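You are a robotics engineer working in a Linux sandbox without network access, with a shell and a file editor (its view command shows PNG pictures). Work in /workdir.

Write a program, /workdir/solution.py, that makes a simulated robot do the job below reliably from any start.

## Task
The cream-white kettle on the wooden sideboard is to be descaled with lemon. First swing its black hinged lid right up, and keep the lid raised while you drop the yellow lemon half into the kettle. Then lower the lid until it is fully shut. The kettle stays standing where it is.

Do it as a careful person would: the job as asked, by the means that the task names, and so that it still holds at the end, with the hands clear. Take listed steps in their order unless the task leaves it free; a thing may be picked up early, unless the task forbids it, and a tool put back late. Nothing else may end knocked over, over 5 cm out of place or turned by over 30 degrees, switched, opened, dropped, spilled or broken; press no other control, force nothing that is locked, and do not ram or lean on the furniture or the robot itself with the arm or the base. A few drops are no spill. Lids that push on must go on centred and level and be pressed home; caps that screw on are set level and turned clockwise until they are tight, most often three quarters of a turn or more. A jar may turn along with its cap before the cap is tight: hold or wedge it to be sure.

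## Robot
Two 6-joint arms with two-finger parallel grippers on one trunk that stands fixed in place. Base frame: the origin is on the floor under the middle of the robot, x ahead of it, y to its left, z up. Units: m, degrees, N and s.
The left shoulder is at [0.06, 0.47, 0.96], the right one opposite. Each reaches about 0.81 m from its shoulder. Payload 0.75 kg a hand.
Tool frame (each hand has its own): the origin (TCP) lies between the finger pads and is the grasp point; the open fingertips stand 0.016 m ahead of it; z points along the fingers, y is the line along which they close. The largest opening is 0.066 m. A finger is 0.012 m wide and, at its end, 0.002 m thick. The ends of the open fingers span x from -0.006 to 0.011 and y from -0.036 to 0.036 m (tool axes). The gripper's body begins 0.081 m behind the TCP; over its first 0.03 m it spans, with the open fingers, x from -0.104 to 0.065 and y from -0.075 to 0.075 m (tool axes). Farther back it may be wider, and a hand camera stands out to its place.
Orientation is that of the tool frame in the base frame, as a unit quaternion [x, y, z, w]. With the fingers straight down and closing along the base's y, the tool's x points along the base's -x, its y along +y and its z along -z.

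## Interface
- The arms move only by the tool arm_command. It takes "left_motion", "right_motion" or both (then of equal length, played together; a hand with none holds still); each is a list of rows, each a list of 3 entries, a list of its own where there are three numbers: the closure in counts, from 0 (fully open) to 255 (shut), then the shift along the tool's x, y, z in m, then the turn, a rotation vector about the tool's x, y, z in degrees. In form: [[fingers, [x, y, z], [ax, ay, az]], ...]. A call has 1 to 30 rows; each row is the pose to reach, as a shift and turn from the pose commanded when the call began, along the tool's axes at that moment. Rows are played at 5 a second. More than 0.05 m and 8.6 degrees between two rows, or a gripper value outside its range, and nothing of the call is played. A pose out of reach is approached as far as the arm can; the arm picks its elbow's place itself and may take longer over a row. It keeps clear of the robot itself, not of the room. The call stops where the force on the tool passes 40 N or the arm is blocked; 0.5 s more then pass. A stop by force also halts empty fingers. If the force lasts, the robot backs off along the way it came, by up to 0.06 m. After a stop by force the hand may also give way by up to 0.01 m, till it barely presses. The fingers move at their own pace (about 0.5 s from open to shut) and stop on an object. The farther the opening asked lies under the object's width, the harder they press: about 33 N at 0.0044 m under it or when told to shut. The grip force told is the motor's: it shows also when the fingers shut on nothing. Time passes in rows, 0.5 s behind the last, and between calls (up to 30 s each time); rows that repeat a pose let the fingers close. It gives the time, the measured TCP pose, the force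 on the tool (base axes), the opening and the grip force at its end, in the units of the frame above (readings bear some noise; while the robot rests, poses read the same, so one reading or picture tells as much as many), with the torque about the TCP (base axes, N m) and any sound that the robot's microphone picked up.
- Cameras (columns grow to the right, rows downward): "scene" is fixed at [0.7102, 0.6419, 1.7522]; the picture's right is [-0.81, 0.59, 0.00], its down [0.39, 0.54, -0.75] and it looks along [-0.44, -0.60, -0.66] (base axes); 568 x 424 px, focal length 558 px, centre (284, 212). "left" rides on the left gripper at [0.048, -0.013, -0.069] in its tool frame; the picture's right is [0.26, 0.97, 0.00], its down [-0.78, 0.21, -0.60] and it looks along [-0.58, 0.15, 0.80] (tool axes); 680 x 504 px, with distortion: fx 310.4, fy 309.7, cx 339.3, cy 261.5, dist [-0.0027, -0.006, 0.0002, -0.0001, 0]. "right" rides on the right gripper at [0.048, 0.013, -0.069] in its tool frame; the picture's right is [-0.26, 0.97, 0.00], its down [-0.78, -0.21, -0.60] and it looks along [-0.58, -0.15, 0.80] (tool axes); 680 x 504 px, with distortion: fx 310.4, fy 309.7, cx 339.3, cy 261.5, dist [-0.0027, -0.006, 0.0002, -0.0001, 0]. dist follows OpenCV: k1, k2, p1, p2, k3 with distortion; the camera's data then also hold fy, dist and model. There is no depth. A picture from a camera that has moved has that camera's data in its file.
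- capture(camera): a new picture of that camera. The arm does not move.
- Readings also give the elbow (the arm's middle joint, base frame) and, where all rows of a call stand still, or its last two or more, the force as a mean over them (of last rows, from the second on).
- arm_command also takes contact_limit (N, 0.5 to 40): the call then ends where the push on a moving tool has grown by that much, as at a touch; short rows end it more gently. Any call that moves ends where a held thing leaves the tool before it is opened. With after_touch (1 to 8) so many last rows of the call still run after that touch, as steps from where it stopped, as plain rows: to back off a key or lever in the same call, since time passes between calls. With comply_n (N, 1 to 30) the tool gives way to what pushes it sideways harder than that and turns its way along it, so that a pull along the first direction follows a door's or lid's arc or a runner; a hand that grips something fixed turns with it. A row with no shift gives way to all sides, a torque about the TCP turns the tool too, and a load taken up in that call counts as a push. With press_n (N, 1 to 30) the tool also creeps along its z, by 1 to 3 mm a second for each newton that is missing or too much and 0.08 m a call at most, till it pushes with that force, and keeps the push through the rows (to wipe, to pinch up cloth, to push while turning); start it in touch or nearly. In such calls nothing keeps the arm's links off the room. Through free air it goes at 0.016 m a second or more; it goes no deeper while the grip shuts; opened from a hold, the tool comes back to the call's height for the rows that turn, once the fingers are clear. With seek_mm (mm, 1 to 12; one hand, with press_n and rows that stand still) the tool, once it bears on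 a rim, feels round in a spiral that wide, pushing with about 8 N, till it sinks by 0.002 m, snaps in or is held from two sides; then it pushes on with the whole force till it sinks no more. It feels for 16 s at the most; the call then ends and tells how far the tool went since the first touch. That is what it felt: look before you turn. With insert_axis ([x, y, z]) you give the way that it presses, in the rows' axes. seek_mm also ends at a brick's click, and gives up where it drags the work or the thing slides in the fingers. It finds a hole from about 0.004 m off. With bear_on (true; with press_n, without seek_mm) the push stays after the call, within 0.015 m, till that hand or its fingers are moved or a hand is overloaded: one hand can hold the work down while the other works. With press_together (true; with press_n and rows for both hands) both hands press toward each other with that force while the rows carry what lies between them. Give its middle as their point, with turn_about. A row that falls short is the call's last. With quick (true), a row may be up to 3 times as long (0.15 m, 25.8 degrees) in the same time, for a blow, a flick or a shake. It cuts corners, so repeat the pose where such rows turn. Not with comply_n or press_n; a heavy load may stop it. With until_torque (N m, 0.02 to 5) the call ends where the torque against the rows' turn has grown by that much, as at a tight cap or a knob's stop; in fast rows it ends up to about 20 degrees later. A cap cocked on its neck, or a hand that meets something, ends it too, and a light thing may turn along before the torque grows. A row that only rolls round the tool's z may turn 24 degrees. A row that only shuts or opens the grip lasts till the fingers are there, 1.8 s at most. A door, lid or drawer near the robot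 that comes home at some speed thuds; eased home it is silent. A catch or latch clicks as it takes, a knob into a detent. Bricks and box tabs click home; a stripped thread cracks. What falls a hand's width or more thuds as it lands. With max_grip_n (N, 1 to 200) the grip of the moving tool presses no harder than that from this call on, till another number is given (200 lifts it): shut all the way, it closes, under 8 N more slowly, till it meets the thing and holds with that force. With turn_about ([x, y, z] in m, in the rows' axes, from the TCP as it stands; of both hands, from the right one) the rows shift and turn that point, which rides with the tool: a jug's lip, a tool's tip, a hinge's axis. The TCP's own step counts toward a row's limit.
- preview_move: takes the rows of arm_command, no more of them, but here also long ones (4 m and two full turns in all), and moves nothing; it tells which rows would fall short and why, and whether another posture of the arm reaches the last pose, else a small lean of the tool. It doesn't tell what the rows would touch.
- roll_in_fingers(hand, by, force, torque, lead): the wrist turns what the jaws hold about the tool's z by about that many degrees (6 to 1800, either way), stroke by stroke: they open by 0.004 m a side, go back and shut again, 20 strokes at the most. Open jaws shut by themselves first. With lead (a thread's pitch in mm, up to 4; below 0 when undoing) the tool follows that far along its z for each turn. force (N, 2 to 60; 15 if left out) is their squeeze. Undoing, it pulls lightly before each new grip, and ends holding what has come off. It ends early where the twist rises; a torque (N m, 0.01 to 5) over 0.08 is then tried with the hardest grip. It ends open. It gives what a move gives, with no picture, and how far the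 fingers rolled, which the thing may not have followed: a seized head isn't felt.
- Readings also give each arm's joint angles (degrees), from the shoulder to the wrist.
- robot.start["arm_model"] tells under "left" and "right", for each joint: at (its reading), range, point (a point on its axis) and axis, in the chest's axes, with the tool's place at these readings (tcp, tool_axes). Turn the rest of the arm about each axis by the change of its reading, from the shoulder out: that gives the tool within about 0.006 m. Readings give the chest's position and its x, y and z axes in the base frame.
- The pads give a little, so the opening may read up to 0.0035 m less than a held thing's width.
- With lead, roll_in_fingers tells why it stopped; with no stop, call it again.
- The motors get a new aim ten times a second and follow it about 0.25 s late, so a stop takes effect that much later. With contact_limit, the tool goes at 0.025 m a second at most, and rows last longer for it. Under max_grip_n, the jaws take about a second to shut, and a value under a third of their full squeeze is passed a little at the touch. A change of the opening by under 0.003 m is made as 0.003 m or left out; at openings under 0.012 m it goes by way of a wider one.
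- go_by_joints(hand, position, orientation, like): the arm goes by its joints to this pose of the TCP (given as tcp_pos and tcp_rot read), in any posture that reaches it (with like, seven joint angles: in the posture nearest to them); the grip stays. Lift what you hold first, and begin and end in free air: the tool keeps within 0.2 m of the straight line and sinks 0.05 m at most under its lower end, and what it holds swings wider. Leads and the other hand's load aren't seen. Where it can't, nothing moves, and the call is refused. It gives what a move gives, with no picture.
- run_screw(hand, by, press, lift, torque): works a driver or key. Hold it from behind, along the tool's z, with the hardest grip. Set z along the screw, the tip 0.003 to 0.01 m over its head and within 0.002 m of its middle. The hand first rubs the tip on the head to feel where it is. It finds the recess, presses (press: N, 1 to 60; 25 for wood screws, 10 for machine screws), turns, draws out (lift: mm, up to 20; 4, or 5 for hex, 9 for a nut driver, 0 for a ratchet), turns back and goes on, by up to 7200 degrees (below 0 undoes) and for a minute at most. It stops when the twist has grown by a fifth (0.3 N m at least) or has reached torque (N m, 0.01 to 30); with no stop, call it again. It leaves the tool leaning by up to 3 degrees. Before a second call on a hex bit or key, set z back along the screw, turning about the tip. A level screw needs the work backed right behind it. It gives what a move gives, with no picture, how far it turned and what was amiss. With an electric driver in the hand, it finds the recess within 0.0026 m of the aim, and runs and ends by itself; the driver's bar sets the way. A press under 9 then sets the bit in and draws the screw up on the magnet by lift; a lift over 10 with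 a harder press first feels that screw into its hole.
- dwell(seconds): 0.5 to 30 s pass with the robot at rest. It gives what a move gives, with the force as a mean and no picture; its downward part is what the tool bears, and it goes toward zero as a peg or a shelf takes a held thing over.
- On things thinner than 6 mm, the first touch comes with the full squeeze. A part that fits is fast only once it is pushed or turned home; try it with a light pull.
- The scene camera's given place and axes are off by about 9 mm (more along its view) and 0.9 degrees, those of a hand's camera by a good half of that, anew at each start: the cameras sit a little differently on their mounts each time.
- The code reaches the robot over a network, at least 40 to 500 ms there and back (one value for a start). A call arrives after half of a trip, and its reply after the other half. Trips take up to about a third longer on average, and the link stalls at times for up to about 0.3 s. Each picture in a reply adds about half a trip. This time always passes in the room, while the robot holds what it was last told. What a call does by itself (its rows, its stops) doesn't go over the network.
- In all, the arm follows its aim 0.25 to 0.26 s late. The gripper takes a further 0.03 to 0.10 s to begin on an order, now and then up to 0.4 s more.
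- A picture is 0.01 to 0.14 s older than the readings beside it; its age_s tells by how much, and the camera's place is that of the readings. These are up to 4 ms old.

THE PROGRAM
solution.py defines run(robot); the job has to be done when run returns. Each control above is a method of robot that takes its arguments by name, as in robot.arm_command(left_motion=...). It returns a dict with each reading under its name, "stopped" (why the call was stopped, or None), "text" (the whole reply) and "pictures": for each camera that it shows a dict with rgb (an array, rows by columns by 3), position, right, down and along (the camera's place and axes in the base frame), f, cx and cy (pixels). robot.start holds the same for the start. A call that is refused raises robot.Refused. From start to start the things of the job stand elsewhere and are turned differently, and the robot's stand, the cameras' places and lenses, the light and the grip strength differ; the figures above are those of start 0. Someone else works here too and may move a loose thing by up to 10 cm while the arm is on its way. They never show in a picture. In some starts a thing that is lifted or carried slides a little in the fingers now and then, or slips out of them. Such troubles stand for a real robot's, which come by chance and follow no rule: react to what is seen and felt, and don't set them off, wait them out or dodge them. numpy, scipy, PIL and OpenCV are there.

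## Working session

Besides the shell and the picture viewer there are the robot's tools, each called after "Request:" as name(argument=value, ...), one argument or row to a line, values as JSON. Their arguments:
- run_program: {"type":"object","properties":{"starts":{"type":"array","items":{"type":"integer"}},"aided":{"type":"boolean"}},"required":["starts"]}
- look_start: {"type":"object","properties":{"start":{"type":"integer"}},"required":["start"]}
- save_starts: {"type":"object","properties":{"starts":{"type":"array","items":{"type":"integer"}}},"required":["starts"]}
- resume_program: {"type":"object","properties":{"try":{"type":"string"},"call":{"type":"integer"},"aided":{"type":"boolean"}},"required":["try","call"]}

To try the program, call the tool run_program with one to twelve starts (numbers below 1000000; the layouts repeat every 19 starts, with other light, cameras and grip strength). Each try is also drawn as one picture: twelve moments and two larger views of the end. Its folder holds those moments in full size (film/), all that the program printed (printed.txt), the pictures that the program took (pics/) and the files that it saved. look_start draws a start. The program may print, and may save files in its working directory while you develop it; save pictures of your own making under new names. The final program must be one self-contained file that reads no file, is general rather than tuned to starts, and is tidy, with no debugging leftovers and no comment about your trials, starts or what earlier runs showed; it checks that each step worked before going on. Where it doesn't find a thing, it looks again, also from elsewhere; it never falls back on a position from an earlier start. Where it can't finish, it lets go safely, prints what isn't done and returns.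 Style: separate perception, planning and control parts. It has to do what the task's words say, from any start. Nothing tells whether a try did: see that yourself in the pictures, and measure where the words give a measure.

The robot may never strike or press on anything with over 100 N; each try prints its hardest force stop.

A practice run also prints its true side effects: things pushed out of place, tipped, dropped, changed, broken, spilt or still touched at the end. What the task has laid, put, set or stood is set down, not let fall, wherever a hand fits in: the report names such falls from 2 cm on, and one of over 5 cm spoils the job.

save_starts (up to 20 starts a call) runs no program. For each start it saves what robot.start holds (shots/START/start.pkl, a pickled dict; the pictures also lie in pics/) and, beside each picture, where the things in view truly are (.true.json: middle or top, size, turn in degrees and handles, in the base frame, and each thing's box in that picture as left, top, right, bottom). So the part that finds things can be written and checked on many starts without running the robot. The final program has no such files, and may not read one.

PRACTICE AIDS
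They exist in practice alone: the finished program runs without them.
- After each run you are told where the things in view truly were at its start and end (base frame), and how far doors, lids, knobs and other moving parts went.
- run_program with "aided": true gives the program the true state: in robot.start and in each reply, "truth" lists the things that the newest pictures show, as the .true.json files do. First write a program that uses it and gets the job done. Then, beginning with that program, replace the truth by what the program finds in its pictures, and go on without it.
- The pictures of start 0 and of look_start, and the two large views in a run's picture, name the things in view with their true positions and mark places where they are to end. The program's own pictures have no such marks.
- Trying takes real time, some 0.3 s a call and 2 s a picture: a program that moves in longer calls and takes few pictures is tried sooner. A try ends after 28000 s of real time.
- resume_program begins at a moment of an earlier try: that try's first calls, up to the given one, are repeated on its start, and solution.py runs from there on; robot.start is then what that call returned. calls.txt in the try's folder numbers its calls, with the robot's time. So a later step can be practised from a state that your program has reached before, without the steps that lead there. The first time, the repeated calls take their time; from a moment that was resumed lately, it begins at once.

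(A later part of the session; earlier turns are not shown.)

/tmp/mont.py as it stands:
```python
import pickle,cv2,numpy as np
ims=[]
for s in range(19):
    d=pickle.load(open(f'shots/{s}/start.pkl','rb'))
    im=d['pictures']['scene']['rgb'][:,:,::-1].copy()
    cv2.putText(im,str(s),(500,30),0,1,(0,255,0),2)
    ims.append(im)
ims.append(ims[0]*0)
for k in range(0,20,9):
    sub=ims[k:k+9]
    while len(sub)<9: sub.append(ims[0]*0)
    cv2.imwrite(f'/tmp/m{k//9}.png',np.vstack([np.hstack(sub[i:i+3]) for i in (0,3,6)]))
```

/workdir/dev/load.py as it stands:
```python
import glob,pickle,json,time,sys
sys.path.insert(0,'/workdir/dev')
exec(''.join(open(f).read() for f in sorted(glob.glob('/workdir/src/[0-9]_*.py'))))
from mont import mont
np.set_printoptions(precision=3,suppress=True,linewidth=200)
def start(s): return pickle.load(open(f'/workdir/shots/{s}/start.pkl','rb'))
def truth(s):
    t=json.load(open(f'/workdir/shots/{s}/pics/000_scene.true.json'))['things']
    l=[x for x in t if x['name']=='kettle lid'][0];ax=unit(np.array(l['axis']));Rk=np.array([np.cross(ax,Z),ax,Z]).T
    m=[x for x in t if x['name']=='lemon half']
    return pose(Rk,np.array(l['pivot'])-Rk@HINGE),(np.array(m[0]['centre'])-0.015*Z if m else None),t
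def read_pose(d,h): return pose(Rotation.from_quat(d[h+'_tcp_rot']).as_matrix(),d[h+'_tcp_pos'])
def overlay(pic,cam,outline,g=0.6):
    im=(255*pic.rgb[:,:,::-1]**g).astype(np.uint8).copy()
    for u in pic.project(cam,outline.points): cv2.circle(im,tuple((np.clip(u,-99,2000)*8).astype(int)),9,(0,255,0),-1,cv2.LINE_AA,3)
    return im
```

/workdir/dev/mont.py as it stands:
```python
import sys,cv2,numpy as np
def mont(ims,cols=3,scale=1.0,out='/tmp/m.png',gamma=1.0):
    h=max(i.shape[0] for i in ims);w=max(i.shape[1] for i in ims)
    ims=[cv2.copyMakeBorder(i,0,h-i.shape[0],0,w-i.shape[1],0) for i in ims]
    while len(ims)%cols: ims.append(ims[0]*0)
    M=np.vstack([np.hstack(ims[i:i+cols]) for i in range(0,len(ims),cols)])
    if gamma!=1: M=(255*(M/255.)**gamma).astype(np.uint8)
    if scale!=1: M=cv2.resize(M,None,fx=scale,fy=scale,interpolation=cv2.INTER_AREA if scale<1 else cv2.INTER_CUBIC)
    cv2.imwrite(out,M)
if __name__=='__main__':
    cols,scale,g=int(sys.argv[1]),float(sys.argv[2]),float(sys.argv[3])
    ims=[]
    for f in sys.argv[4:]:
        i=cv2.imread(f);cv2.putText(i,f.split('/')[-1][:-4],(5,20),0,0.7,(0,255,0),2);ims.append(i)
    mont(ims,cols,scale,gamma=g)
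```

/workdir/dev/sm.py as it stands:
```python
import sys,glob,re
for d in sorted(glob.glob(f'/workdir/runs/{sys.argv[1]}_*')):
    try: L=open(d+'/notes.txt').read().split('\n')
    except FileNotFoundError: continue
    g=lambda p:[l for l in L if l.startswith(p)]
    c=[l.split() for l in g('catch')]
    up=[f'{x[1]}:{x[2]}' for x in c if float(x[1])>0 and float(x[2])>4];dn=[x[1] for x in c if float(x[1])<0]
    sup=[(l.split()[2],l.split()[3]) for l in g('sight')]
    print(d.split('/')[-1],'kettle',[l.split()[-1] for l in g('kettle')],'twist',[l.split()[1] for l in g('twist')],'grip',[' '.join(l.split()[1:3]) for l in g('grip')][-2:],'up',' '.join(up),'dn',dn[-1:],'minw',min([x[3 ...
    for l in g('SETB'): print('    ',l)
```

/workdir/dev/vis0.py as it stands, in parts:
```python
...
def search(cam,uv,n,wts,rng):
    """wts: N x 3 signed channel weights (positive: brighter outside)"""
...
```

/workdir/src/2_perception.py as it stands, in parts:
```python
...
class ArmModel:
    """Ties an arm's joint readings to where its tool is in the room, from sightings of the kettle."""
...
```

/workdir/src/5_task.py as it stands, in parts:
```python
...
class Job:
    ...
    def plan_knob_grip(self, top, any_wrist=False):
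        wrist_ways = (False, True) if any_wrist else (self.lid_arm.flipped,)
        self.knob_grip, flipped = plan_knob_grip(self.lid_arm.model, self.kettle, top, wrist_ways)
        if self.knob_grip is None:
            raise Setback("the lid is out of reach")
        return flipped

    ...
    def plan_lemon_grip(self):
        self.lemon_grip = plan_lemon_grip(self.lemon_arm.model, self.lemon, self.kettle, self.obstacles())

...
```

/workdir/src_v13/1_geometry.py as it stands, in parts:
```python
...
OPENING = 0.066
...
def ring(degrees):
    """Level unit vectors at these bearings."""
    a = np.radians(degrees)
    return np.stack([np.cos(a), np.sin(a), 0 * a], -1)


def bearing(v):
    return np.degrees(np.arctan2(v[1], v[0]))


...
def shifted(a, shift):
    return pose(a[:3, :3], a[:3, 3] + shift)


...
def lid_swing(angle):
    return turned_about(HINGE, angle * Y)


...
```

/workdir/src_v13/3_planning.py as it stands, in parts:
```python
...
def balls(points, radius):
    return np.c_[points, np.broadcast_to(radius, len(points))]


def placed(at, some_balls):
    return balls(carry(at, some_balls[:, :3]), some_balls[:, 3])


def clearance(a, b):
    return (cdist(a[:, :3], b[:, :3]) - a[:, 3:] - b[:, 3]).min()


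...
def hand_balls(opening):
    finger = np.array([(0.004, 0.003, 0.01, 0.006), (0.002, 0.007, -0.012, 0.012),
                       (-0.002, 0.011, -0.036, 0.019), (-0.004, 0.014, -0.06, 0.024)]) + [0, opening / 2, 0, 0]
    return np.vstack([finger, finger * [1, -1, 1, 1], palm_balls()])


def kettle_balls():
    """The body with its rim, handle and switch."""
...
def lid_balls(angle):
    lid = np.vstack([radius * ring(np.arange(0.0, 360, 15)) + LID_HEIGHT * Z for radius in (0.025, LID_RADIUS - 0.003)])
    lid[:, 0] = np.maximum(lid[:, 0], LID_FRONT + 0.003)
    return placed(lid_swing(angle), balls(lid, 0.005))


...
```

```bash
cd /workdir/dev && python3 - <<'E'
from load import *
for s in range(19):
    K,L,t=truth(s) if s!=-1 else None
    if s==0:
        for x in t: print({k:v for k,v in x.items() if k in('name','centre','size','top','yaw','turn','turned')})
    f=lambda n:[np.round(x['centre'][:2],2).tolist() for x in t if x['name']==n]
    print(s,K[:2,3],round(bearing(K[:,0])),'lemon',None if L is None else L[:2],'cups',sorted(f('tea cup')),'pot',f('teapot'),f('green tea bottle'))
E
cd ..; for d in runs/0[12][3-9]_*; do grep -q "SETBACK the lemon \(has moved\|is not where\)" $d/notes.txt 2>/dev/null && (echo $d; grep "^lemons \[" $d/notes.txt | cut -c1-32 | tr '\n' ' '; echo); done
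```

```text
{'name': 'kettle lid', 'centre': [0.483, -0.011, 1.099]}
{'name': 'lemon half', 'centre': [0.433, 0.156, 0.915], 'size': [0.058, 0.058, 0.03], 'yaw': -135.0}
{'name': 'kettle', 'centre': [0.511, -0.012, 0.998], 'size': [0.219, 0.156, 0.196], 'yaw': 0.0}
{'name': 'tea cup', 'centre': [0.45, 0.488, 0.944], 'size': [0.07, 0.07, 0.088], 'yaw': 0.0}
{'name': 'tea cup', 'centre': [0.45, 0.368, 0.944], 'size': [0.07, 0.07, 0.088], 'yaw': 5.0}
{'name': 'capsule knob', 'centre': [0.56, -0.46, 1.02]}
{'name': 'toy capsule', 'centre': [0.613, -0.451, 1.182], 'size': [0.048, 0.048, 0.045], 'yaw': -1.0}
{'name': 'toy capsule', 'centre': [0.612, -0.39, 1.182], 'size': [0.048, 0.048, 0.045], 'yaw': 0.0}
{'name': 'beer ticket key', 'centre': [0.486, -0.755, 1.17]}
{'name': 'toy capsule', 'centre': [0.612, -0.327, 1.182], 'size': [0.048, 0.048, 0.045], 'yaw': 7.0}
{'name': 'tea cup', 'centre': [0.56, 0.418, 0.944], 'size': [0.07, 0.07, 0.088], 'yaw': 0.0}
{'name': 'edamame ticket key', 'centre': [0.486, -0.755, 1.27]}
{'name': 'token tray', 'centre': [0.43, -0.22, 0.906], 'size': [0.09, 0.14, 0.012], 'yaw': 0.0}
{'name': 'green tea bottle cap', 'centre': [0.69, 0.52, 1.111], 'size': [0.042, 0.042, 0.02], 'yaw': -90.0}
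{'name': 'green tea bottle', 'centre': [0.69, 0.52, 1.009], 'size': [0.064, 0.064, 0.218], 'yaw': -90.0}
{'name': 'candle drawer', 'centre': [0.493, 0.435, 0.757]}
0 [ 0.48  -0.012] 0 lemon [0.433 0.156] cups [[0.45, 0.37], [0.45, 0.49], [0.56, 0.42]] pot [] [[0.69, 0.52]]
1 [ 0.429 -0.057] 0 lemon [0.365 0.123] cups [[0.4, 0.32], [0.4, 0.44], [0.51, 0.37]] pot [] []
2 [ 0.48  -0.069] -87 lemon [0.429 0.116] cups [[0.45, 0.28], [0.45, 0.4], [0.56, 0.33]] pot [] []
3 [0.425 0.063] -104 lemon [0.373 0.294] cups [[0.4, 0.5], [0.4, 0.62], [0.51, 0.55]] pot [] []
4 [ 0.429 -0.037] 0 lemon [0.343 0.139] cups [[0.4, 0.34], [0.4, 0.46], [0.51, 0.39]] pot [] []
5 [0.436 0.01 ] -93 lemon [0.39  0.203] cups [[0.4, 0.4], [0.4, 0.52], [0.51, 0.45]] pot [] []
6 [0.457 0.008] -92 lemon [0.436 0.308] cups [[0.4, 0.43], [0.4, 0.55], [0.51, 0.48]] pot [] []
7 [0.429 0.063] 0 lemon [0.427 0.239] cups [[0.4, 0.44], [0.4, 0.56], [0.51, 0.49]] pot [] []
8 [0.357 0.02 ] 0 lemon [0.358 0.229] cups [[0.33, 0.4], [0.33, 0.52], [0.44, 0.45]] pot [] []
9 [0.429 0.061] 0 lemon [0.416 0.22 ] cups [[0.4, 0.44], [0.4, 0.56], [0.51, 0.49]] pot [] []
10 [0.429 0.065] 0 lemon [0.438 0.265] cups [[0.4, 0.44], [0.4, 0.56], [0.51, 0.5]] pot [] []
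11 [ 0.498 -0.   ] -81 lemon [0.439 0.195] cups [[0.5, 0.28], [0.5, 0.4], [0.61, 0.33]] pot [] []
12 [0.377 0.089] -96 lemon [0.342 0.318] cups [[0.33, 0.45], [0.33, 0.57], [0.44, 0.5]] pot [] []
13 [0.442 0.026] -93 lemon [0.386 0.211] cups [[0.4, 0.44], [0.4, 0.56], [0.51, 0.5]] pot [] []
14 [0.357 0.07 ] 0 lemon [0.361 0.325] cups [[0.33, 0.45], [0.33, 0.57], [0.44, 0.5]] pot [] []
15 [0.385 0.02 ] 0 lemon [0.354 0.193] cups [[0.36, 0.4], [0.36, 0.52], [0.46, 0.45]] pot [] []
16 [ 0.44  -0.003] -1 lemon [0.416 0.28 ] cups [[0.45, 0.48], [0.45, 0.6], [0.56, 0.52]] pot [] []
17 [0.487 0.035] -109 lemon [0.443 0.239] cups [[0.45, 0.43], [0.45, 0.55], [0.56, 0.48]] pot [] []
18 [0.419 0.002] -89 lemon [0.33  0.171] cups [[0.4, 0.29], [0.4, 0.41], [0.51, 0.34]] pot [] [[0.64, 0.32]]
runs/017_start9
lemons [0.432, 0.22, 0.908, 0.92 lemons [0.435, 0.23, 0.891, 0.97 lemons [0.533, 0.247, 0.906, 0.8 lemons [0.561, 0.259, 0.898, 0.9 lemons [0.534, 0.243, 0.899, 0.9 lemons [0.533, 0.246, 0.9, 0.874 lemons [0.532, 0.244, 0.902, 0.8 
runs/023_start200
lemons [0.42, 0.264, 0.843, 0.95 lemons [0.42, 0.263, 0.841, 0.95 lemons [0.422, 0.29, 0.911, 0.87 lemons [0.442, 0.341, 0.912, 0.8 lemons [0.447, 0.337, 0.878, 0.9 lemons [0.442, 0.346, 0.911, 0.9 lemons [0.443, 0.346, 0.909, 0.9 lemons [0.444, 0.345, 0.91, 0.80 
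runs/023_start221
lemons [0.349, 0.301, 0.878, 0.5 lemons [0.338, 0.315, 0.896, 0.9 lemons [0.4, 0.305, 0.901, 0.942 lemons [0.418, 0.284, 0.875, 0.8 lemons [0.396, 0.302, 0.904, 0.8 lemons [0.397, 0.303, 0.903, 0.8 lemons [0.397, 0.303, 0.904, 0.8 
runs/024_start228
lemons [0.451, 0.137, 0.831, 0.9 lemons [0.433, 0.166, 0.899, 0.9 lemons [0.398, 0.118, 0.905, 0.8 lemons [0.406, 0.113, 0.879, 0.8 lemons [0.396, 0.121, 0.904, 0.9 lemons [0.398, 0.119, 0.905, 0.8 lemons [0.398, 0.119, 0.905, 0.8 lemons [0.355, -0.665, 0.898, 0. lemons [0.766, 0.555, 0.931, 0.0 
runs/025_start219
lemons [0.457, 0.269, 0.91, 0.85 lemons [0.452, 0.268, 0.904, 0.9 lemons [0.399, 0.291, 0.904, 0.9 lemons [0.374, 0.307, 0.915, 0.8 lemons [0.366, 0.305, 0.902, 0.9 lemons [0.367, 0.304, 0.905, 0.9 lemons [0.368, 0.304, 0.905, 0.8 
runs/025_start303
lemons [0.321, 0.183, 0.86, 0.89 lemons [0.33, 0.171, 0.896, 0.85 lemons [0.416, 0.107, 0.888, 0.9 lemons [0.414, 0.12, 0.901, 0.94 lemons [0.416, 0.12, 0.903, 0.95 lemons [0.417, 0.121, 0.904, 0.9 lemons [0.416, 0.107, 0.889, 0.9 lemons [0.415, 0.121, 0.901, 0.9 lemons [0.416, 0.121, 0.903, 0.9 lemons [0.418, 0.121, 0.901, 0.9 lemons [0.421, 0.103, 0.883, 0.8 lemons [0.414, 0.12, 0.901, 0.90 lemons [0.416, 0.121, 0.902, 0.8 lemons [0.417, 0.121, 0.904, 0.9 lemons [0.417, 0.106, 0.887, 0.9 lemons [0.415, 0.12, 0.901, 0.90 lemons [0.416, 0.12, 0.903, 0.97 lemons [0.418, 0.121, 0.901, 0.8 
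```

```bash
cd /workdir && python3 dev/mont.py 2 1.3 0.7 runs/025_start303/pics/000_scene.png runs/025_start303/fit15.jpg runs/025_start303/fit16.jpg runs/025_start303/fit17.jpg; ls runs/025_start303/pics | head -30
```

```text
000_left.json
000_left.png
000_right.json
000_right.png
000_scene.json
000_scene.png
001_scene.json
001_scene.png
002_scene.json
002_scene.png
006_right.json
006_right.png
012_right.json
012_right.png
015_right.json
015_right.png
017_right.json
017_right.png
026_left.json
026_left.png
033_left.json
033_left.png
061_right.json
061_right.png
065_right.json
065_right.png
067_right.json
067_right.png
072_right.json
072_right.png
```

View /tmp/m.png

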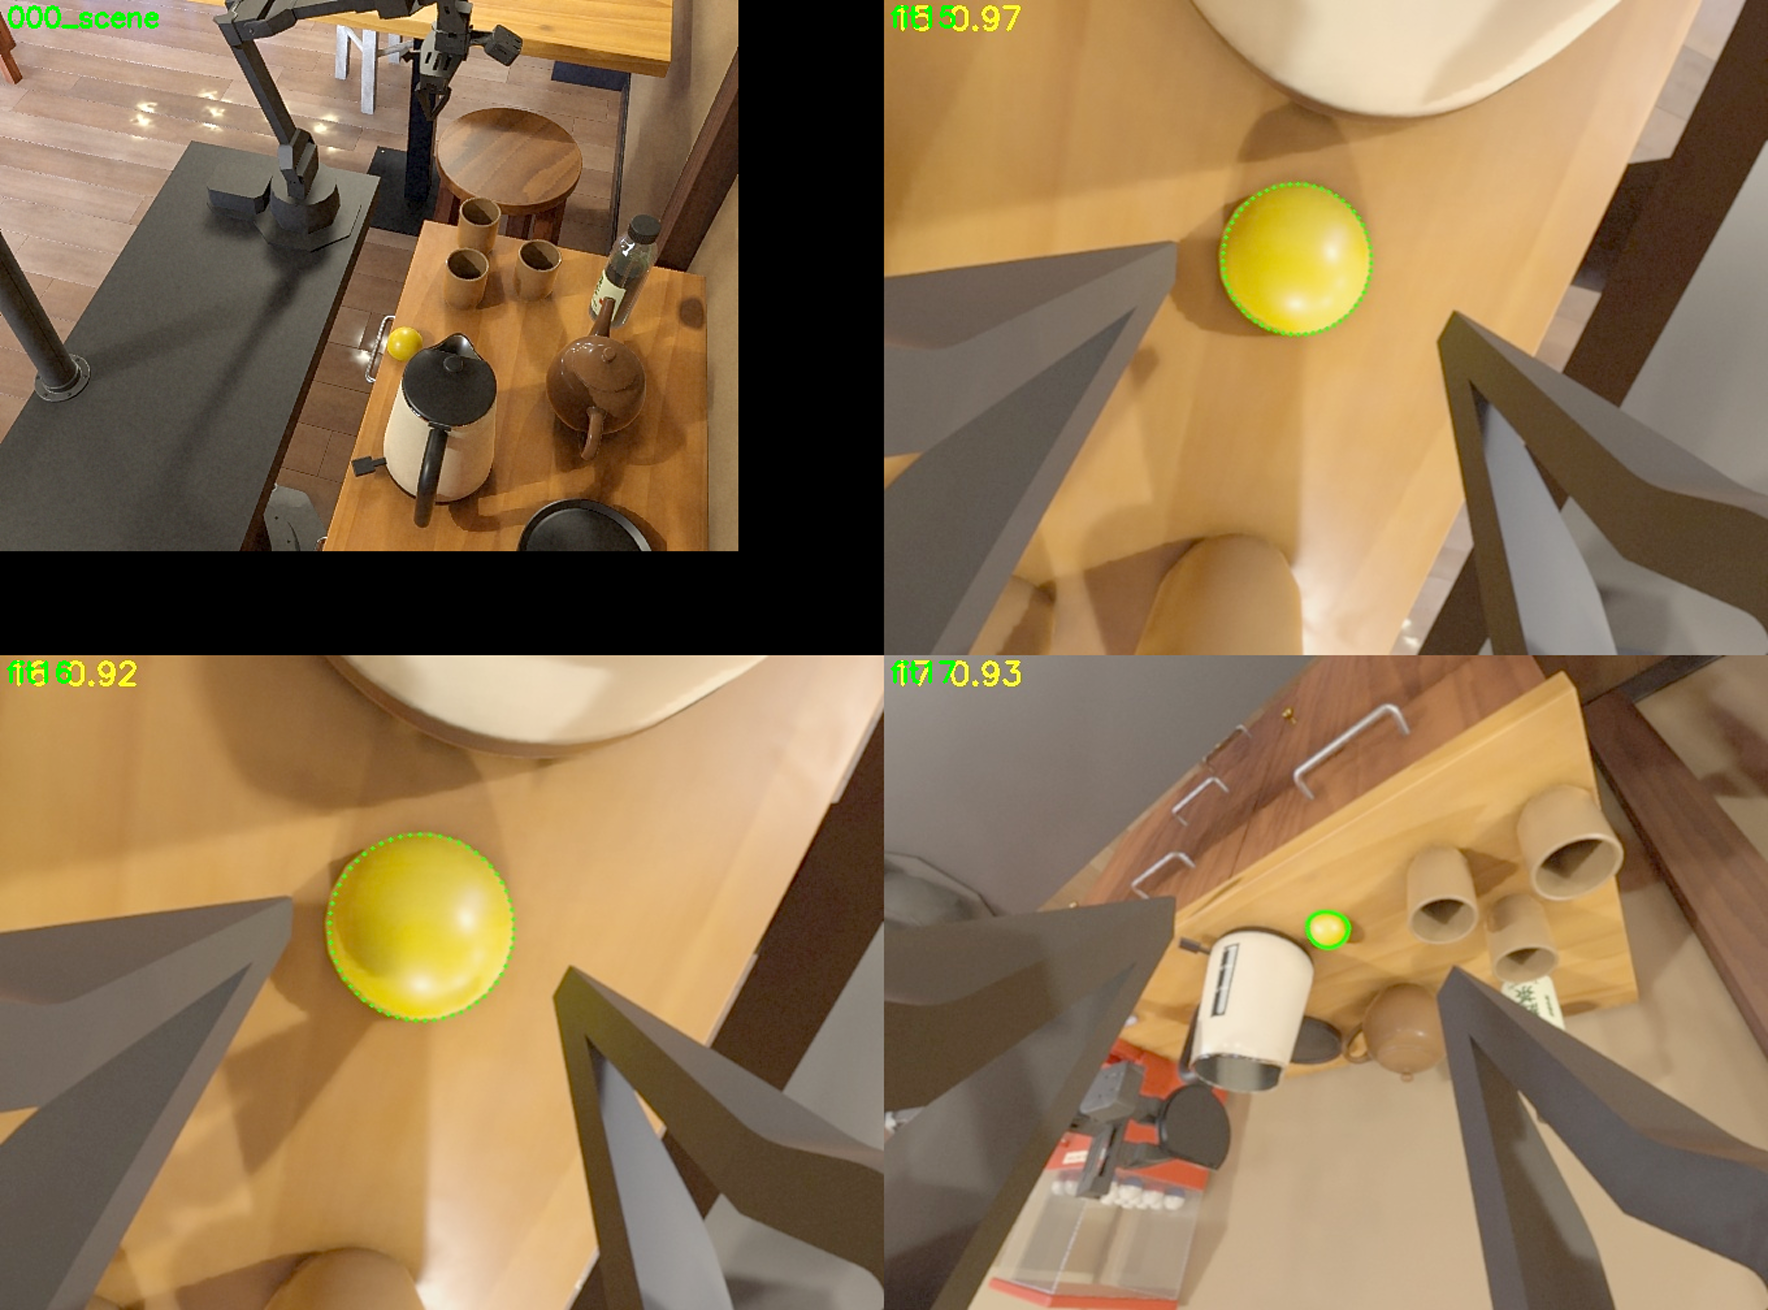

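```bash
cd /workdir/dev && python3 - <<'E'
from load import *
import os,collections
P=collections.defaultdict(dict)
for d in glob.glob('/workdir/shots/*'):
    s=int(d.split('/')[-1])
    for f in glob.glob(d+'/pics/*.true.json'):
        for x in json.load(open(f))['things']:
            if x['name'] in('teapot','teapot lid','green tea bottle','token tray','capsule knob'): P[s%19][x['name']]=(x['centre'],x.get('size'))
for s in range(19): print(s,P[s])
fs=[]
for s in (0,201,203,209,210,213,215,223,230,233,240,245):
    im=np.asarray(start(s)['pictures']['scene']['rgb'])[100:400,260:568,::-1];fs.append(f'/tmp/s{s}.png');cv2.imwrite(fs[-1],im)
os.system('python3 mont.py 4 1.5 0.8 '+' '.join(fs))
E
```

```text
0 {'capsule knob': ([0.56, -0.46, 1.02], None), 'token tray': ([0.43, -0.22, 0.906], [0.09, 0.14, 0.012]), 'green tea bottle': ([0.69, 0.52, 1.009], [0.064, 0.064, 0.218])}
1 {'capsule knob': ([0.51, -0.46, 1.02], None)}
2 {'token tray': ([0.43, -0.37, 0.906], [0.09, 0.14, 0.012]), 'capsule knob': ([0.56, -0.61, 1.02], None), 'green tea bottle': ([0.69, 0.37, 1.009], [0.064, 0.064, 0.218])}
3 {'capsule knob': ([0.51, -0.46, 1.02], None)}
4 {'capsule knob': ([0.51, -0.46, 1.02], None), 'token tray': ([0.38, -0.22, 0.906], [0.09, 0.14, 0.012]), 'green tea bottle': ([0.64, 0.52, 1.009], [0.064, 0.064, 0.218])}
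5 {'capsule knob': ([0.51, -0.51, 1.02], None), 'token tray': ([0.38, -0.27, 0.906], [0.09, 0.14, 0.012])}
6 {'capsule knob': ([0.51, -0.46, 1.02], None), 'token tray': ([0.38, -0.22, 0.906], [0.09, 0.14, 0.012]), 'green tea bottle': ([0.64, 0.52, 1.009], [0.064, 0.064, 0.218])}
7 {'capsule knob': ([0.51, -0.46, 1.02], None)}
8 {'capsule knob': ([0.51, -0.46, 1.02], None)}
9 {'capsule knob': ([0.51, -0.46, 1.02], None), 'token tray': ([0.38, -0.22, 0.906], [0.09, 0.14, 0.012]), 'green tea bottle': ([0.64, 0.52, 1.009], [0.064, 0.064, 0.218]), 'teapot lid': ([0.62, 0.287, 1.029], [0.086, 0.086, 0.04])}
10 {'capsule knob': ([0.51, -0.46, 1.02], None)}
11 {'token tray': ([0.48, -0.42, 0.906], [0.09, 0.14, 0.012]), 'capsule knob': ([0.61, -0.66, 1.02], None)}
12 {'capsule knob': ([0.51, -0.41, 1.02], None), 'teapot lid': ([0.548, 0.296, 1.029], [0.086, 0.086, 0.04]), 'teapot': ([0.548, 0.3, 0.959], [0.253, 0.14, 0.119]), 'green tea bottle': ([0.64, 0.57, 1.009], [0.064, 0.064, 0.218]), 'token tray': ([0.38, -0.17, 0.906], [0.09, 0.14, 0.012])}
13 {'capsule knob': ([0.51, -0.46, 1.02], None), 'token tray': ([0.38, -0.22, 0.906], [0.09, 0.14, 0.012]), 'green tea bottle': ([0.64, 0.52, 1.009], [0.064, 0.064, 0.218])}
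14 {'capsule knob': ([0.51, -0.41, 1.02], None), 'teapot lid': ([0.548, 0.296, 1.029], [0.086, 0.086, 0.04]), 'teapot': ([0.548, 0.3, 0.959], [0.253, 0.14, 0.119])}
15 {'capsule knob': ([0.51, -0.46, 1.02], None)}
16 {'capsule knob': ([0.56, -0.46, 1.02], None), 'token tray': ([0.43, -0.22, 0.906], [0.09, 0.14, 0.012]), 'teapot lid': ([0.67, 0.321, 1.029], [0.086, 0.086, 0.04]), 'green tea bottle': ([0.69, 0.52, 1.009], [0.064, 0.064, 0.218]), 'teapot': ([0.67, 0.325, 0.959], [0.253, 0.14, 0.119])}
17 {'capsule knob': ([0.56, -0.51, 1.02], None), 'token tray': ([0.43, -0.27, 0.906], [0.09, 0.14, 0.012])}
18 {'token tray': ([0.38, -0.42, 0.906], [0.09, 0.14, 0.012]), 'capsule knob': ([0.51, -0.66, 1.02], None), 'green tea bottle': ([0.64, 0.32, 1.009], [0.064, 0.064, 0.218])}
```

View /tmp/m.png

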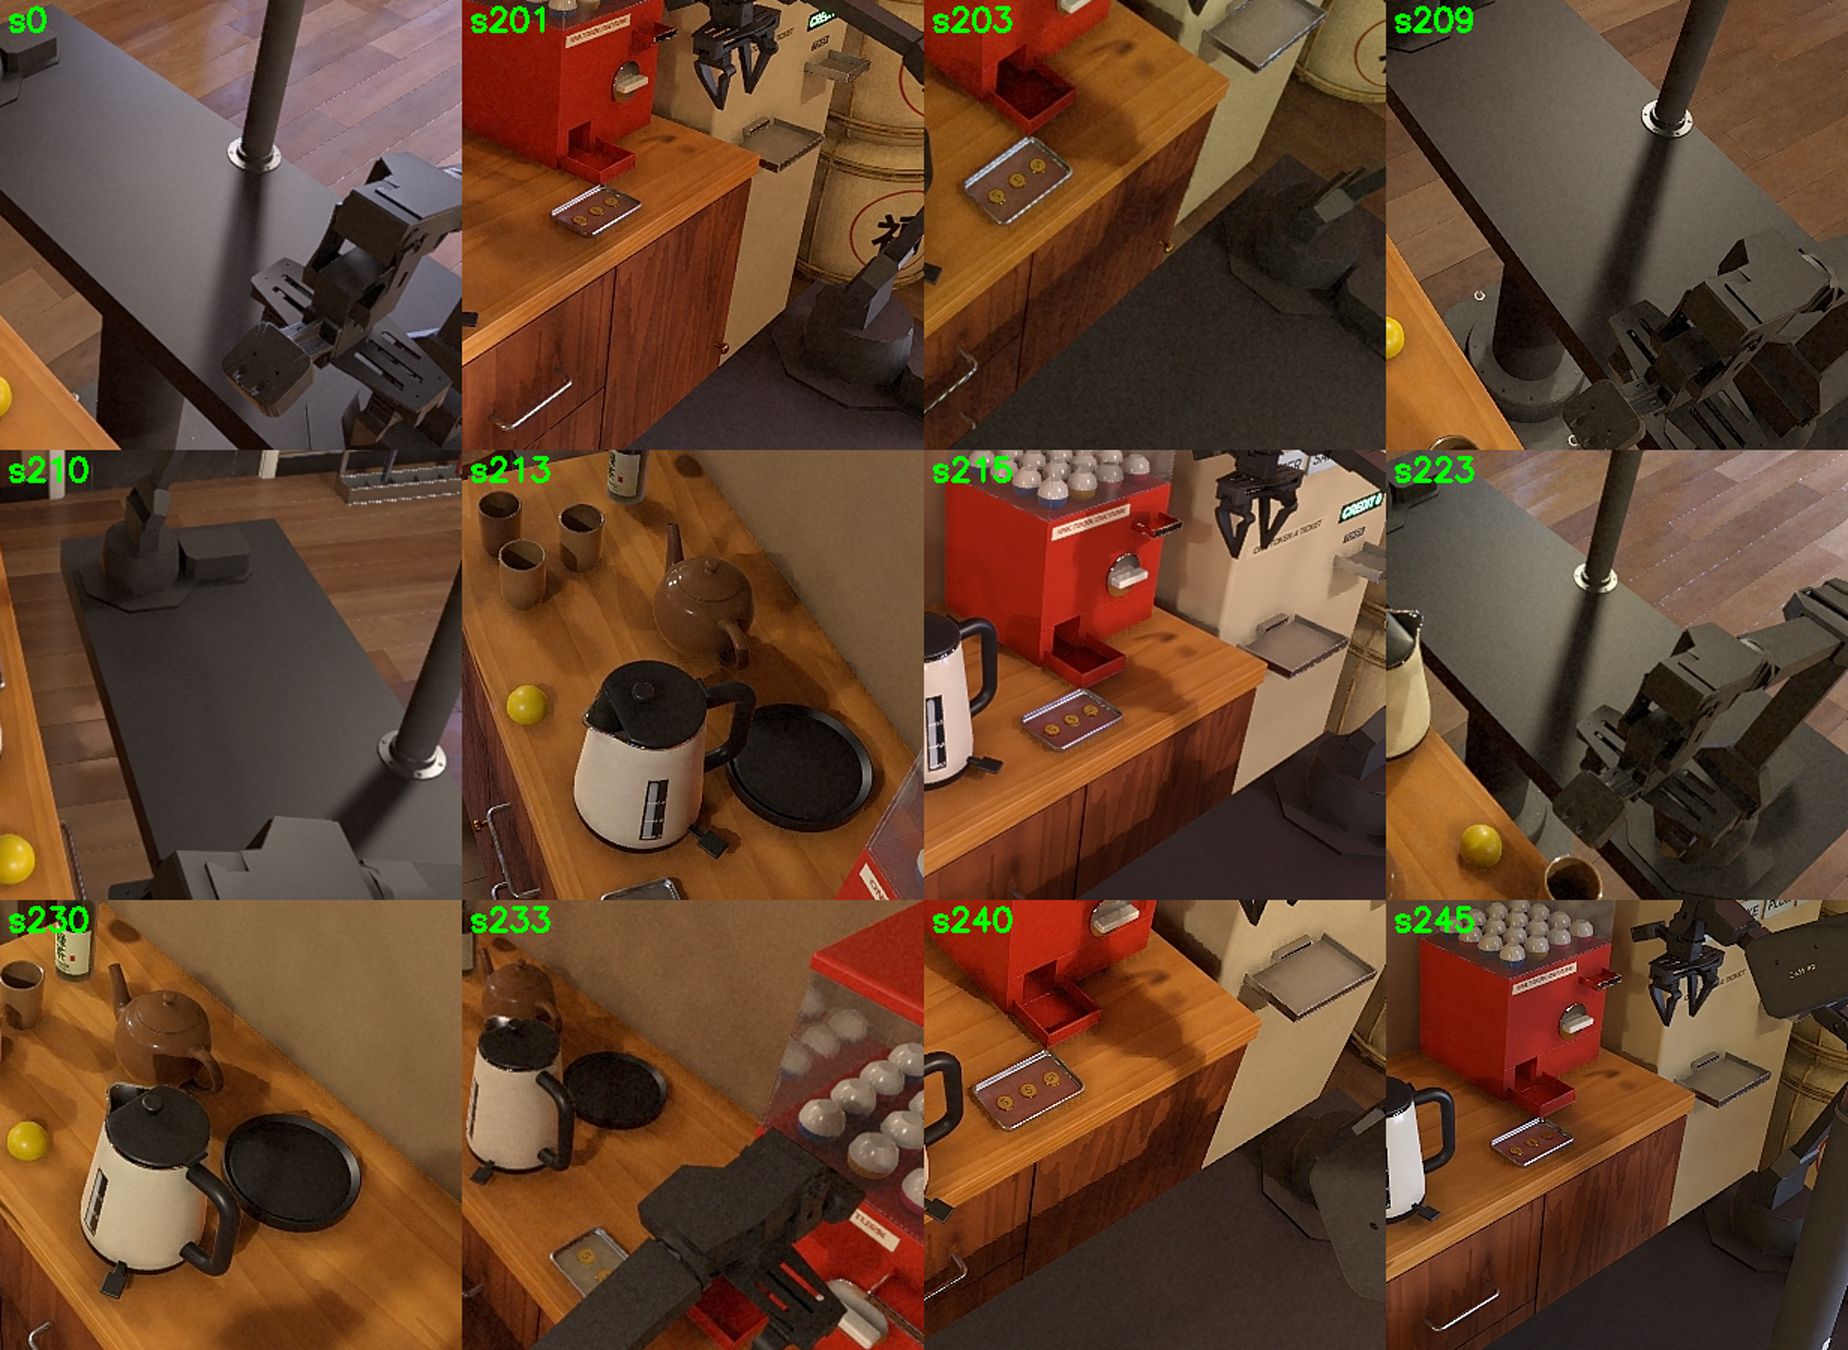

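```bash
cd /workdir/dev && cat > tm.py <<'E'
from load import *
from multiprocessing import Pool
def world(s):
    K,L,t=truth(s)
    cups=[np.array(x['centre'])*[1,1,0]+0.9*Z for x in t if x['name']=='tea cup']
    knob=[x['centre'] for d in glob.glob('/workdir/shots/*') if int(d.split('/')[-1])%19==s for f in glob.glob(d+'/pics/*.true.json') for x in json.load(open(f))['things'] if x['name']=='capsule knob'][0]
    c1=min(cups,key=lambda c:c[1])
    pot=np.array([c1[0]+0.22,c1[1]-0.154,0.9]);bot=np.array([knob[0]+0.13,knob[1]+0.98,0.9])
    B=[balls(c+h*Z+(r-0.004)*ring(np.arange(0,360,15.)),0.004) for c in cups for h,r in((0.084,0.035),(0.06,0.034),(0.03,0.032))]
    B+=[balls(pot+0.06*Z+0.012*ring(np.arange(0,360,45.)),0.058),balls(pot+np.array([[0,0,0.137],[0,-0.105,0.08],[0,-0.11,0.06],[0,-0.09,0.09],[0,0.09,0.075],[0,0.115,0.1]]),0.012),balls(bot+np.outer(np.linspace(0.03,0.2,6),Z),0.032)]
    return K,L,np.vstack(B),c1[0]-0.09
def cases(s,n=25):
    K,L,B,edge=world(s);rng=np.random.default_rng(s);KB=placed(K,kettle_balls());out=[L]
    flat=lambda b:b*[1,1,0,1]
    while len(out)<n:
        p=L+rng.uniform(0.04,0.1)*ring(rng.uniform(0,360));b=balls(p[None]*[1,1,0],0.029)
        if p[0]>edge+0.01 and clearance(b,flat(B))>0.015 and clearance(b,flat(KB))>0.015: out.append(p)
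    return K,B,out
def obst(K):
    m=ArmModel('right');g,_=plan_knob_grip(m,K,82,(False,True))
    return np.vstack([placed(K,np.vstack([kettle_balls(),lid_balls(82)])),placed(K@lid_swing(82)@g,hand_balls(0.022))+[0,0,0,0.02]])
def true_room(tool,B): return min(clearance(placed(shifted(tool,h*Z),hand_balls(OPENING)),B) for h in(0,0.015,0.03,0.06))
def one(s):
    K,B,P=cases(s);O=obst(K);m=ArmModel('left');r=[]
    for p in P:
        a=plan_lemon_grip(m,p,K,O);b=plan_lemon_grip(m,p,K,np.vstack([O,B]))
        r.append([true_room(a,B),true_room(a,O),true_room(b,B),true_room(b,O)])
    return np.array(r)*1000
if __name__=='__main__':
    with Pool(2) as p: R=p.map(one,range(19))
    for s,r in enumerate(R): print(s,r[0].round(),(r<-3).sum(0),(r<3).sum(0))
    A=np.vstack([r[1:] for r in R]);print((A<-3).mean(0),(A<3).mean(0))
E
time python3 tm.py
```

```text
0 [89. 27. 89. 27.] [0 0 0 0] [0 0 0 0]
1 [95. 37. 95. 37.] [0 0 0 0] [0 0 0 0]
2 [65. 36. 65. 36.] [0 0 0 0] [0 0 0 0]
3 [97. 82. 97. 82.] [0 0 0 0] [0 0 0 0]
4 [104.  44. 104.  44.] [0 0 0 0] [0 0 0 0]
5 [91. 43. 91. 43.] [0 0 0 0] [0 0 0 0]
6 [ 42. 145.  42. 145.] [1 0 0 0] [3 0 0 0]
7 [59. 31. 59. 31.] [1 0 0 0] [2 0 0 0]
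8 [50. 56. 50. 56.] [2 0 0 0] [2 0 0 0]
9 [70. 23. 70. 23.] [2 0 0 0] [4 0 0 0]
10 [45. 46. 45. 46.] [4 0 0 0] [6 0 0 0]
11 [34. 49. 34. 49.] [1 0 0 0] [1 0 0 0]
12 [47. 76. 47. 76.] [1 0 0 0] [2 0 0 0]
13 [110.  39. 110.  39.] [0 0 0 0] [0 0 0 0]
14 [ 44. 101.  44. 101.] [2 0 0 0] [4 0 0 0]
15 [85. 29. 85. 29.] [0 0 0 0] [1 0 0 0]
16 [ 91. 129.  91. 129.] [0 0 0 0] [0 0 0 0]
17 [89. 53. 89. 53.] [0 0 0 0] [0 0 0 0]
18 [56. 40. 56. 40.] [3 0 0 0] [3 0 0 0]
[0.037 0.    0.    0.   ] [0.061 0.    0.    0.   ]
real	0m42.752s
user	1m20.442s
sys	0m0.101s
```

```bash
cd /workdir && python3 - <<'E'
import glob,re,numpy as np
for d in sorted(glob.glob('runs/01[6-9]_*')+glob.glob('runs/02*_*')):
    L=open(d+'/notes.txt').read().split('\n')
    for i,l in enumerate(L):
        if l.startswith('ease'):
            v=np.array(eval(re.search(r'\[.*\]',l).group()))
            if np.linalg.norm(v)>7:
                j=i
                while L[j].startswith('ease'): j+=1
                print(d[5:],l,'->',L[j][:30],j-i)
E
cat runs/025_start304/notes.txt | tail -32 | cut -c1-150; python3 dev/sm.py 025
```

```text
016_start19 ease [3.5, -0.7, -7.7] 0.875 -> lemon width 0.053 2
017_start5 ease [-0.9, -3.7, 5.9] 0.801 -> spout [2.3, -1.9, -5.0] 2
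017_start5 ease [1.1, -4.6, 8.5] 1.4 -> lemon width 0.053 2
017_start9 ease [2.7, -1.1, -12.1] 1.0 -> lemon width 0.052 2
018_start2 ease [3.3, -1.8, -12.4] 0.729 -> lemon width 0.053 2
023_start216 ease [1.7, -1.0, -12.3] 1.7 -> lemon width 0.052 2
023_start221 ease [0.2, 0.2, 7.1] 1.0 -> knob 0.022 [0.88, 0.399, 0.385 2
025_start303 ease [2.0, -1.5, 17.0] 1.7 -> SETBACK the left arm was stopp 1
025_start303 ease [2.0, -3.3, 20.4] 1.5 -> SETBACK the left arm was stopp 1
025_start303 ease [2.7, -1.1, 16.3] 1.5 -> SETBACK the left arm was stopp 1
025_start303 ease [2.8, -1.9, 20.6] 2.3 -> SETBACK the left arm was stopp 1
ease [0.295, -0.331, -0.138] 0.159
lemon width 0.054
SETBACK the left arm was stopped: stopped in row 5 (left hand): the held thing
lemons [0.444, 0.163, 0.885, 0.676]
lemons [0.43, 0.147, 0.9, 0.954]
lemons [0.431, 0.146, 0.902, 0.923]
lemons [0.432, 0.146, 0.903, 0.856]
ease [-0.209, 0.602, -0.141] 0.201
lemon width 0.053
SETBACK the left arm was stopped: stopped in row 5 (left hand): the held thing
lemons [0.445, 0.163, 0.883, 0.644]
lemons [0.433, 0.146, 0.9, 0.954]
lemons [0.433, 0.145, 0.902, 0.94]
lemons [0.433, 0.145, 0.903, 0.772]
ease [2.2, 1.4, 2.1] 0.292
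lemon width 0.053
ease [0.507, -0.102, -0.571] 0.406
lemon width 0.053
dropped ['thud']
lemons
lemons
lid 62.2 61.8 0.023 [-0.6, 1.6, -1.0] [-0.0, 0.1, 0.5] 31
lid 42.4 41.2 0.023 [-0.3, 0.9, -1.0] [-0.0, -0.2, 1.2] 27
lid 22.7 21.2 0.023 [0.1, -0.3, -0.5] [0.1, -0.3, 1.8] 25
lid 2.9 2.5 0.023 [-0.1, 0.1, -0.5] [-0.3, 0.1, 1.6] 22
catch -2 1.7 0.023 [-0.0, -0.0, -0.0] [-0.0, 0.0, 0.0] [12.0, 10.0, 8.0] 
catch -4 1.3 0.023 [-0.0, 0.0, -0.0] [-0.0, 0.0, -1.0] [11.0, 9.0, 7.0] 
catch -6 0.2 0.023 [-0.0, 0.0, -0.0] [-0.0, 0.0, -2.0] [8.0, 7.0, 8.0] 
catch -8 -1.0 0.023 [-0.0, 1.0, -0.0] [-0.0, -0.0, -3.0] [14.0, 12.0, 12.0] 
relaxed -0.358
sight right 0.78 145 [-0.4, 0.1, -4.4] 0.569
ajar -1.0 ['thud', 'click']
025_start219 kettle ['0.884'] twist ['1.3'] grip ['90.0 12.0', '104.0 6.0'] up 8:4.2 10:12.8 dn ['-10'] minw 0.022 | sight min ('0.52', '30') 30 | spout ['0.8]'] ease 8 | top [['82.0', '83.3']] lem ['0.053', '0.053'] ["dropped ['thud']"] ["ajar -1.0 ['thud', 'click']"]
     SETBACK the lemon has moved
025_start228 kettle ['0.77'] twist ['1.7'] grip ['90.0 12.0', '116.0 6.0'] up 14:9.6 16:20.8 dn ['-26'] minw 0.022 | sight min ('0.35', '20') 20 | spout ['-1.6]'] ease 7 | top [['82.0', '83.2']] lem ['0.053', '0.053'] ["dropped ['thud']"] ["ajar -0.25 ['thud', 'click']"]
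025_start301 kettle ['0.918'] twist ['2.4'] grip ['90.0 12.0', '94.0 12.0'] up 12:4.7 14:11.0 16:20.3 dn ['-12'] minw 0.021 | sight min ('0.54', '34') 34 | spout ['-3.1]'] ease 6 | top [['82.0', '82.1']] lem ['0.053', '0.053'] ["dropped ['thud']"] ["ajar -0.5 ['thud', 'click']"]
025_start302 kettle ['0.776'] twist ['0.431'] grip ['126.0 12.0', '118.0 10.0'] up 4:7.3 6:10.5 8:13.5 dn ['-8'] minw 0.022 | sight min ('0.66', '109') 35 | spout ['2.4]'] ease 6 | top [['82.0', '82.1']] lem ['0.053', '0.053'] ["dropped ['thud']"] ["ajar 0.75 ['thud', 'click']"]
025_start303 kettle ['0.906'] twist ['2.6'] grip ['92.0 12.0', '90.0 12.0'] up 20:20.9 dn ['-4'] minw 0.02 | sight min ('0.68', '50') 43 | spout ['-1.4]'] ease 9 | top [['82.0', '82.6']] lem [] [] ["ajar -0.25 ['click']"]
     SETBACK the lemon is not where it was seen
     SETBACK the left arm was stopped: stopped in row 5 (left hand): the force on t
     SETBACK the left arm was stopped: stopped in row 4 (left hand): the force on t
     SETBACK the left arm was stopped: stopped in row 6 (left hand): the force on t
     SETBACK the left arm was stopped: stopped in row 4 (left hand): the force on t
025_start304 kettle ['0.866'] twist ['2.6'] grip ['88.0 12.0', '86.0 6.0'] up 10:7.1 12:14.7 dn ['-8'] minw 0.022 | sight min ('0.44', '30') 30 | spout ['-0.3]'] ease 8 | top [['82.0', '82.1']] lem ['0.054', '0.053', '0.053', '0.053'] ["dropped ['thud']"] ["ajar -1.0 ['thud', 'click']"]
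     SETBACK the left arm was stopped: stopped in row 5 (left hand): the held thing
     SETBACK the left arm was stopped: stopped in row 5 (left hand): the held thing
025_start305 kettle ['0.855'] twist ['-2.3'] grip ['80.0 12.0', '66.0 6.0'] up 10:5.9 12:9.4 14:14.6 dn ['-10'] minw 0.022 | sight min ('0.49', '50') 34 | spout ['-7.6]'] ease 8 | top [['82.0', '82.6']] lem ['0.054', '0.054'] ["dropped ['thud']"] ["ajar -2.5 ['thud', 'click']"]
025_start306 kettle ['0.761'] twist ['0.958'] grip ['90.0 12.0', '90.0 12.0'] up 14:9.6 16:19.9 dn ['-10'] minw 0.021 | sight min ('0.7', '44') 44 | spout ['0.2]'] ease 7 | top [['82.0', '83.0']] lem ['0.052', '0.052'] ["dropped ['thud']"] ["ajar 0.5 ['thud', 'click']"]
```

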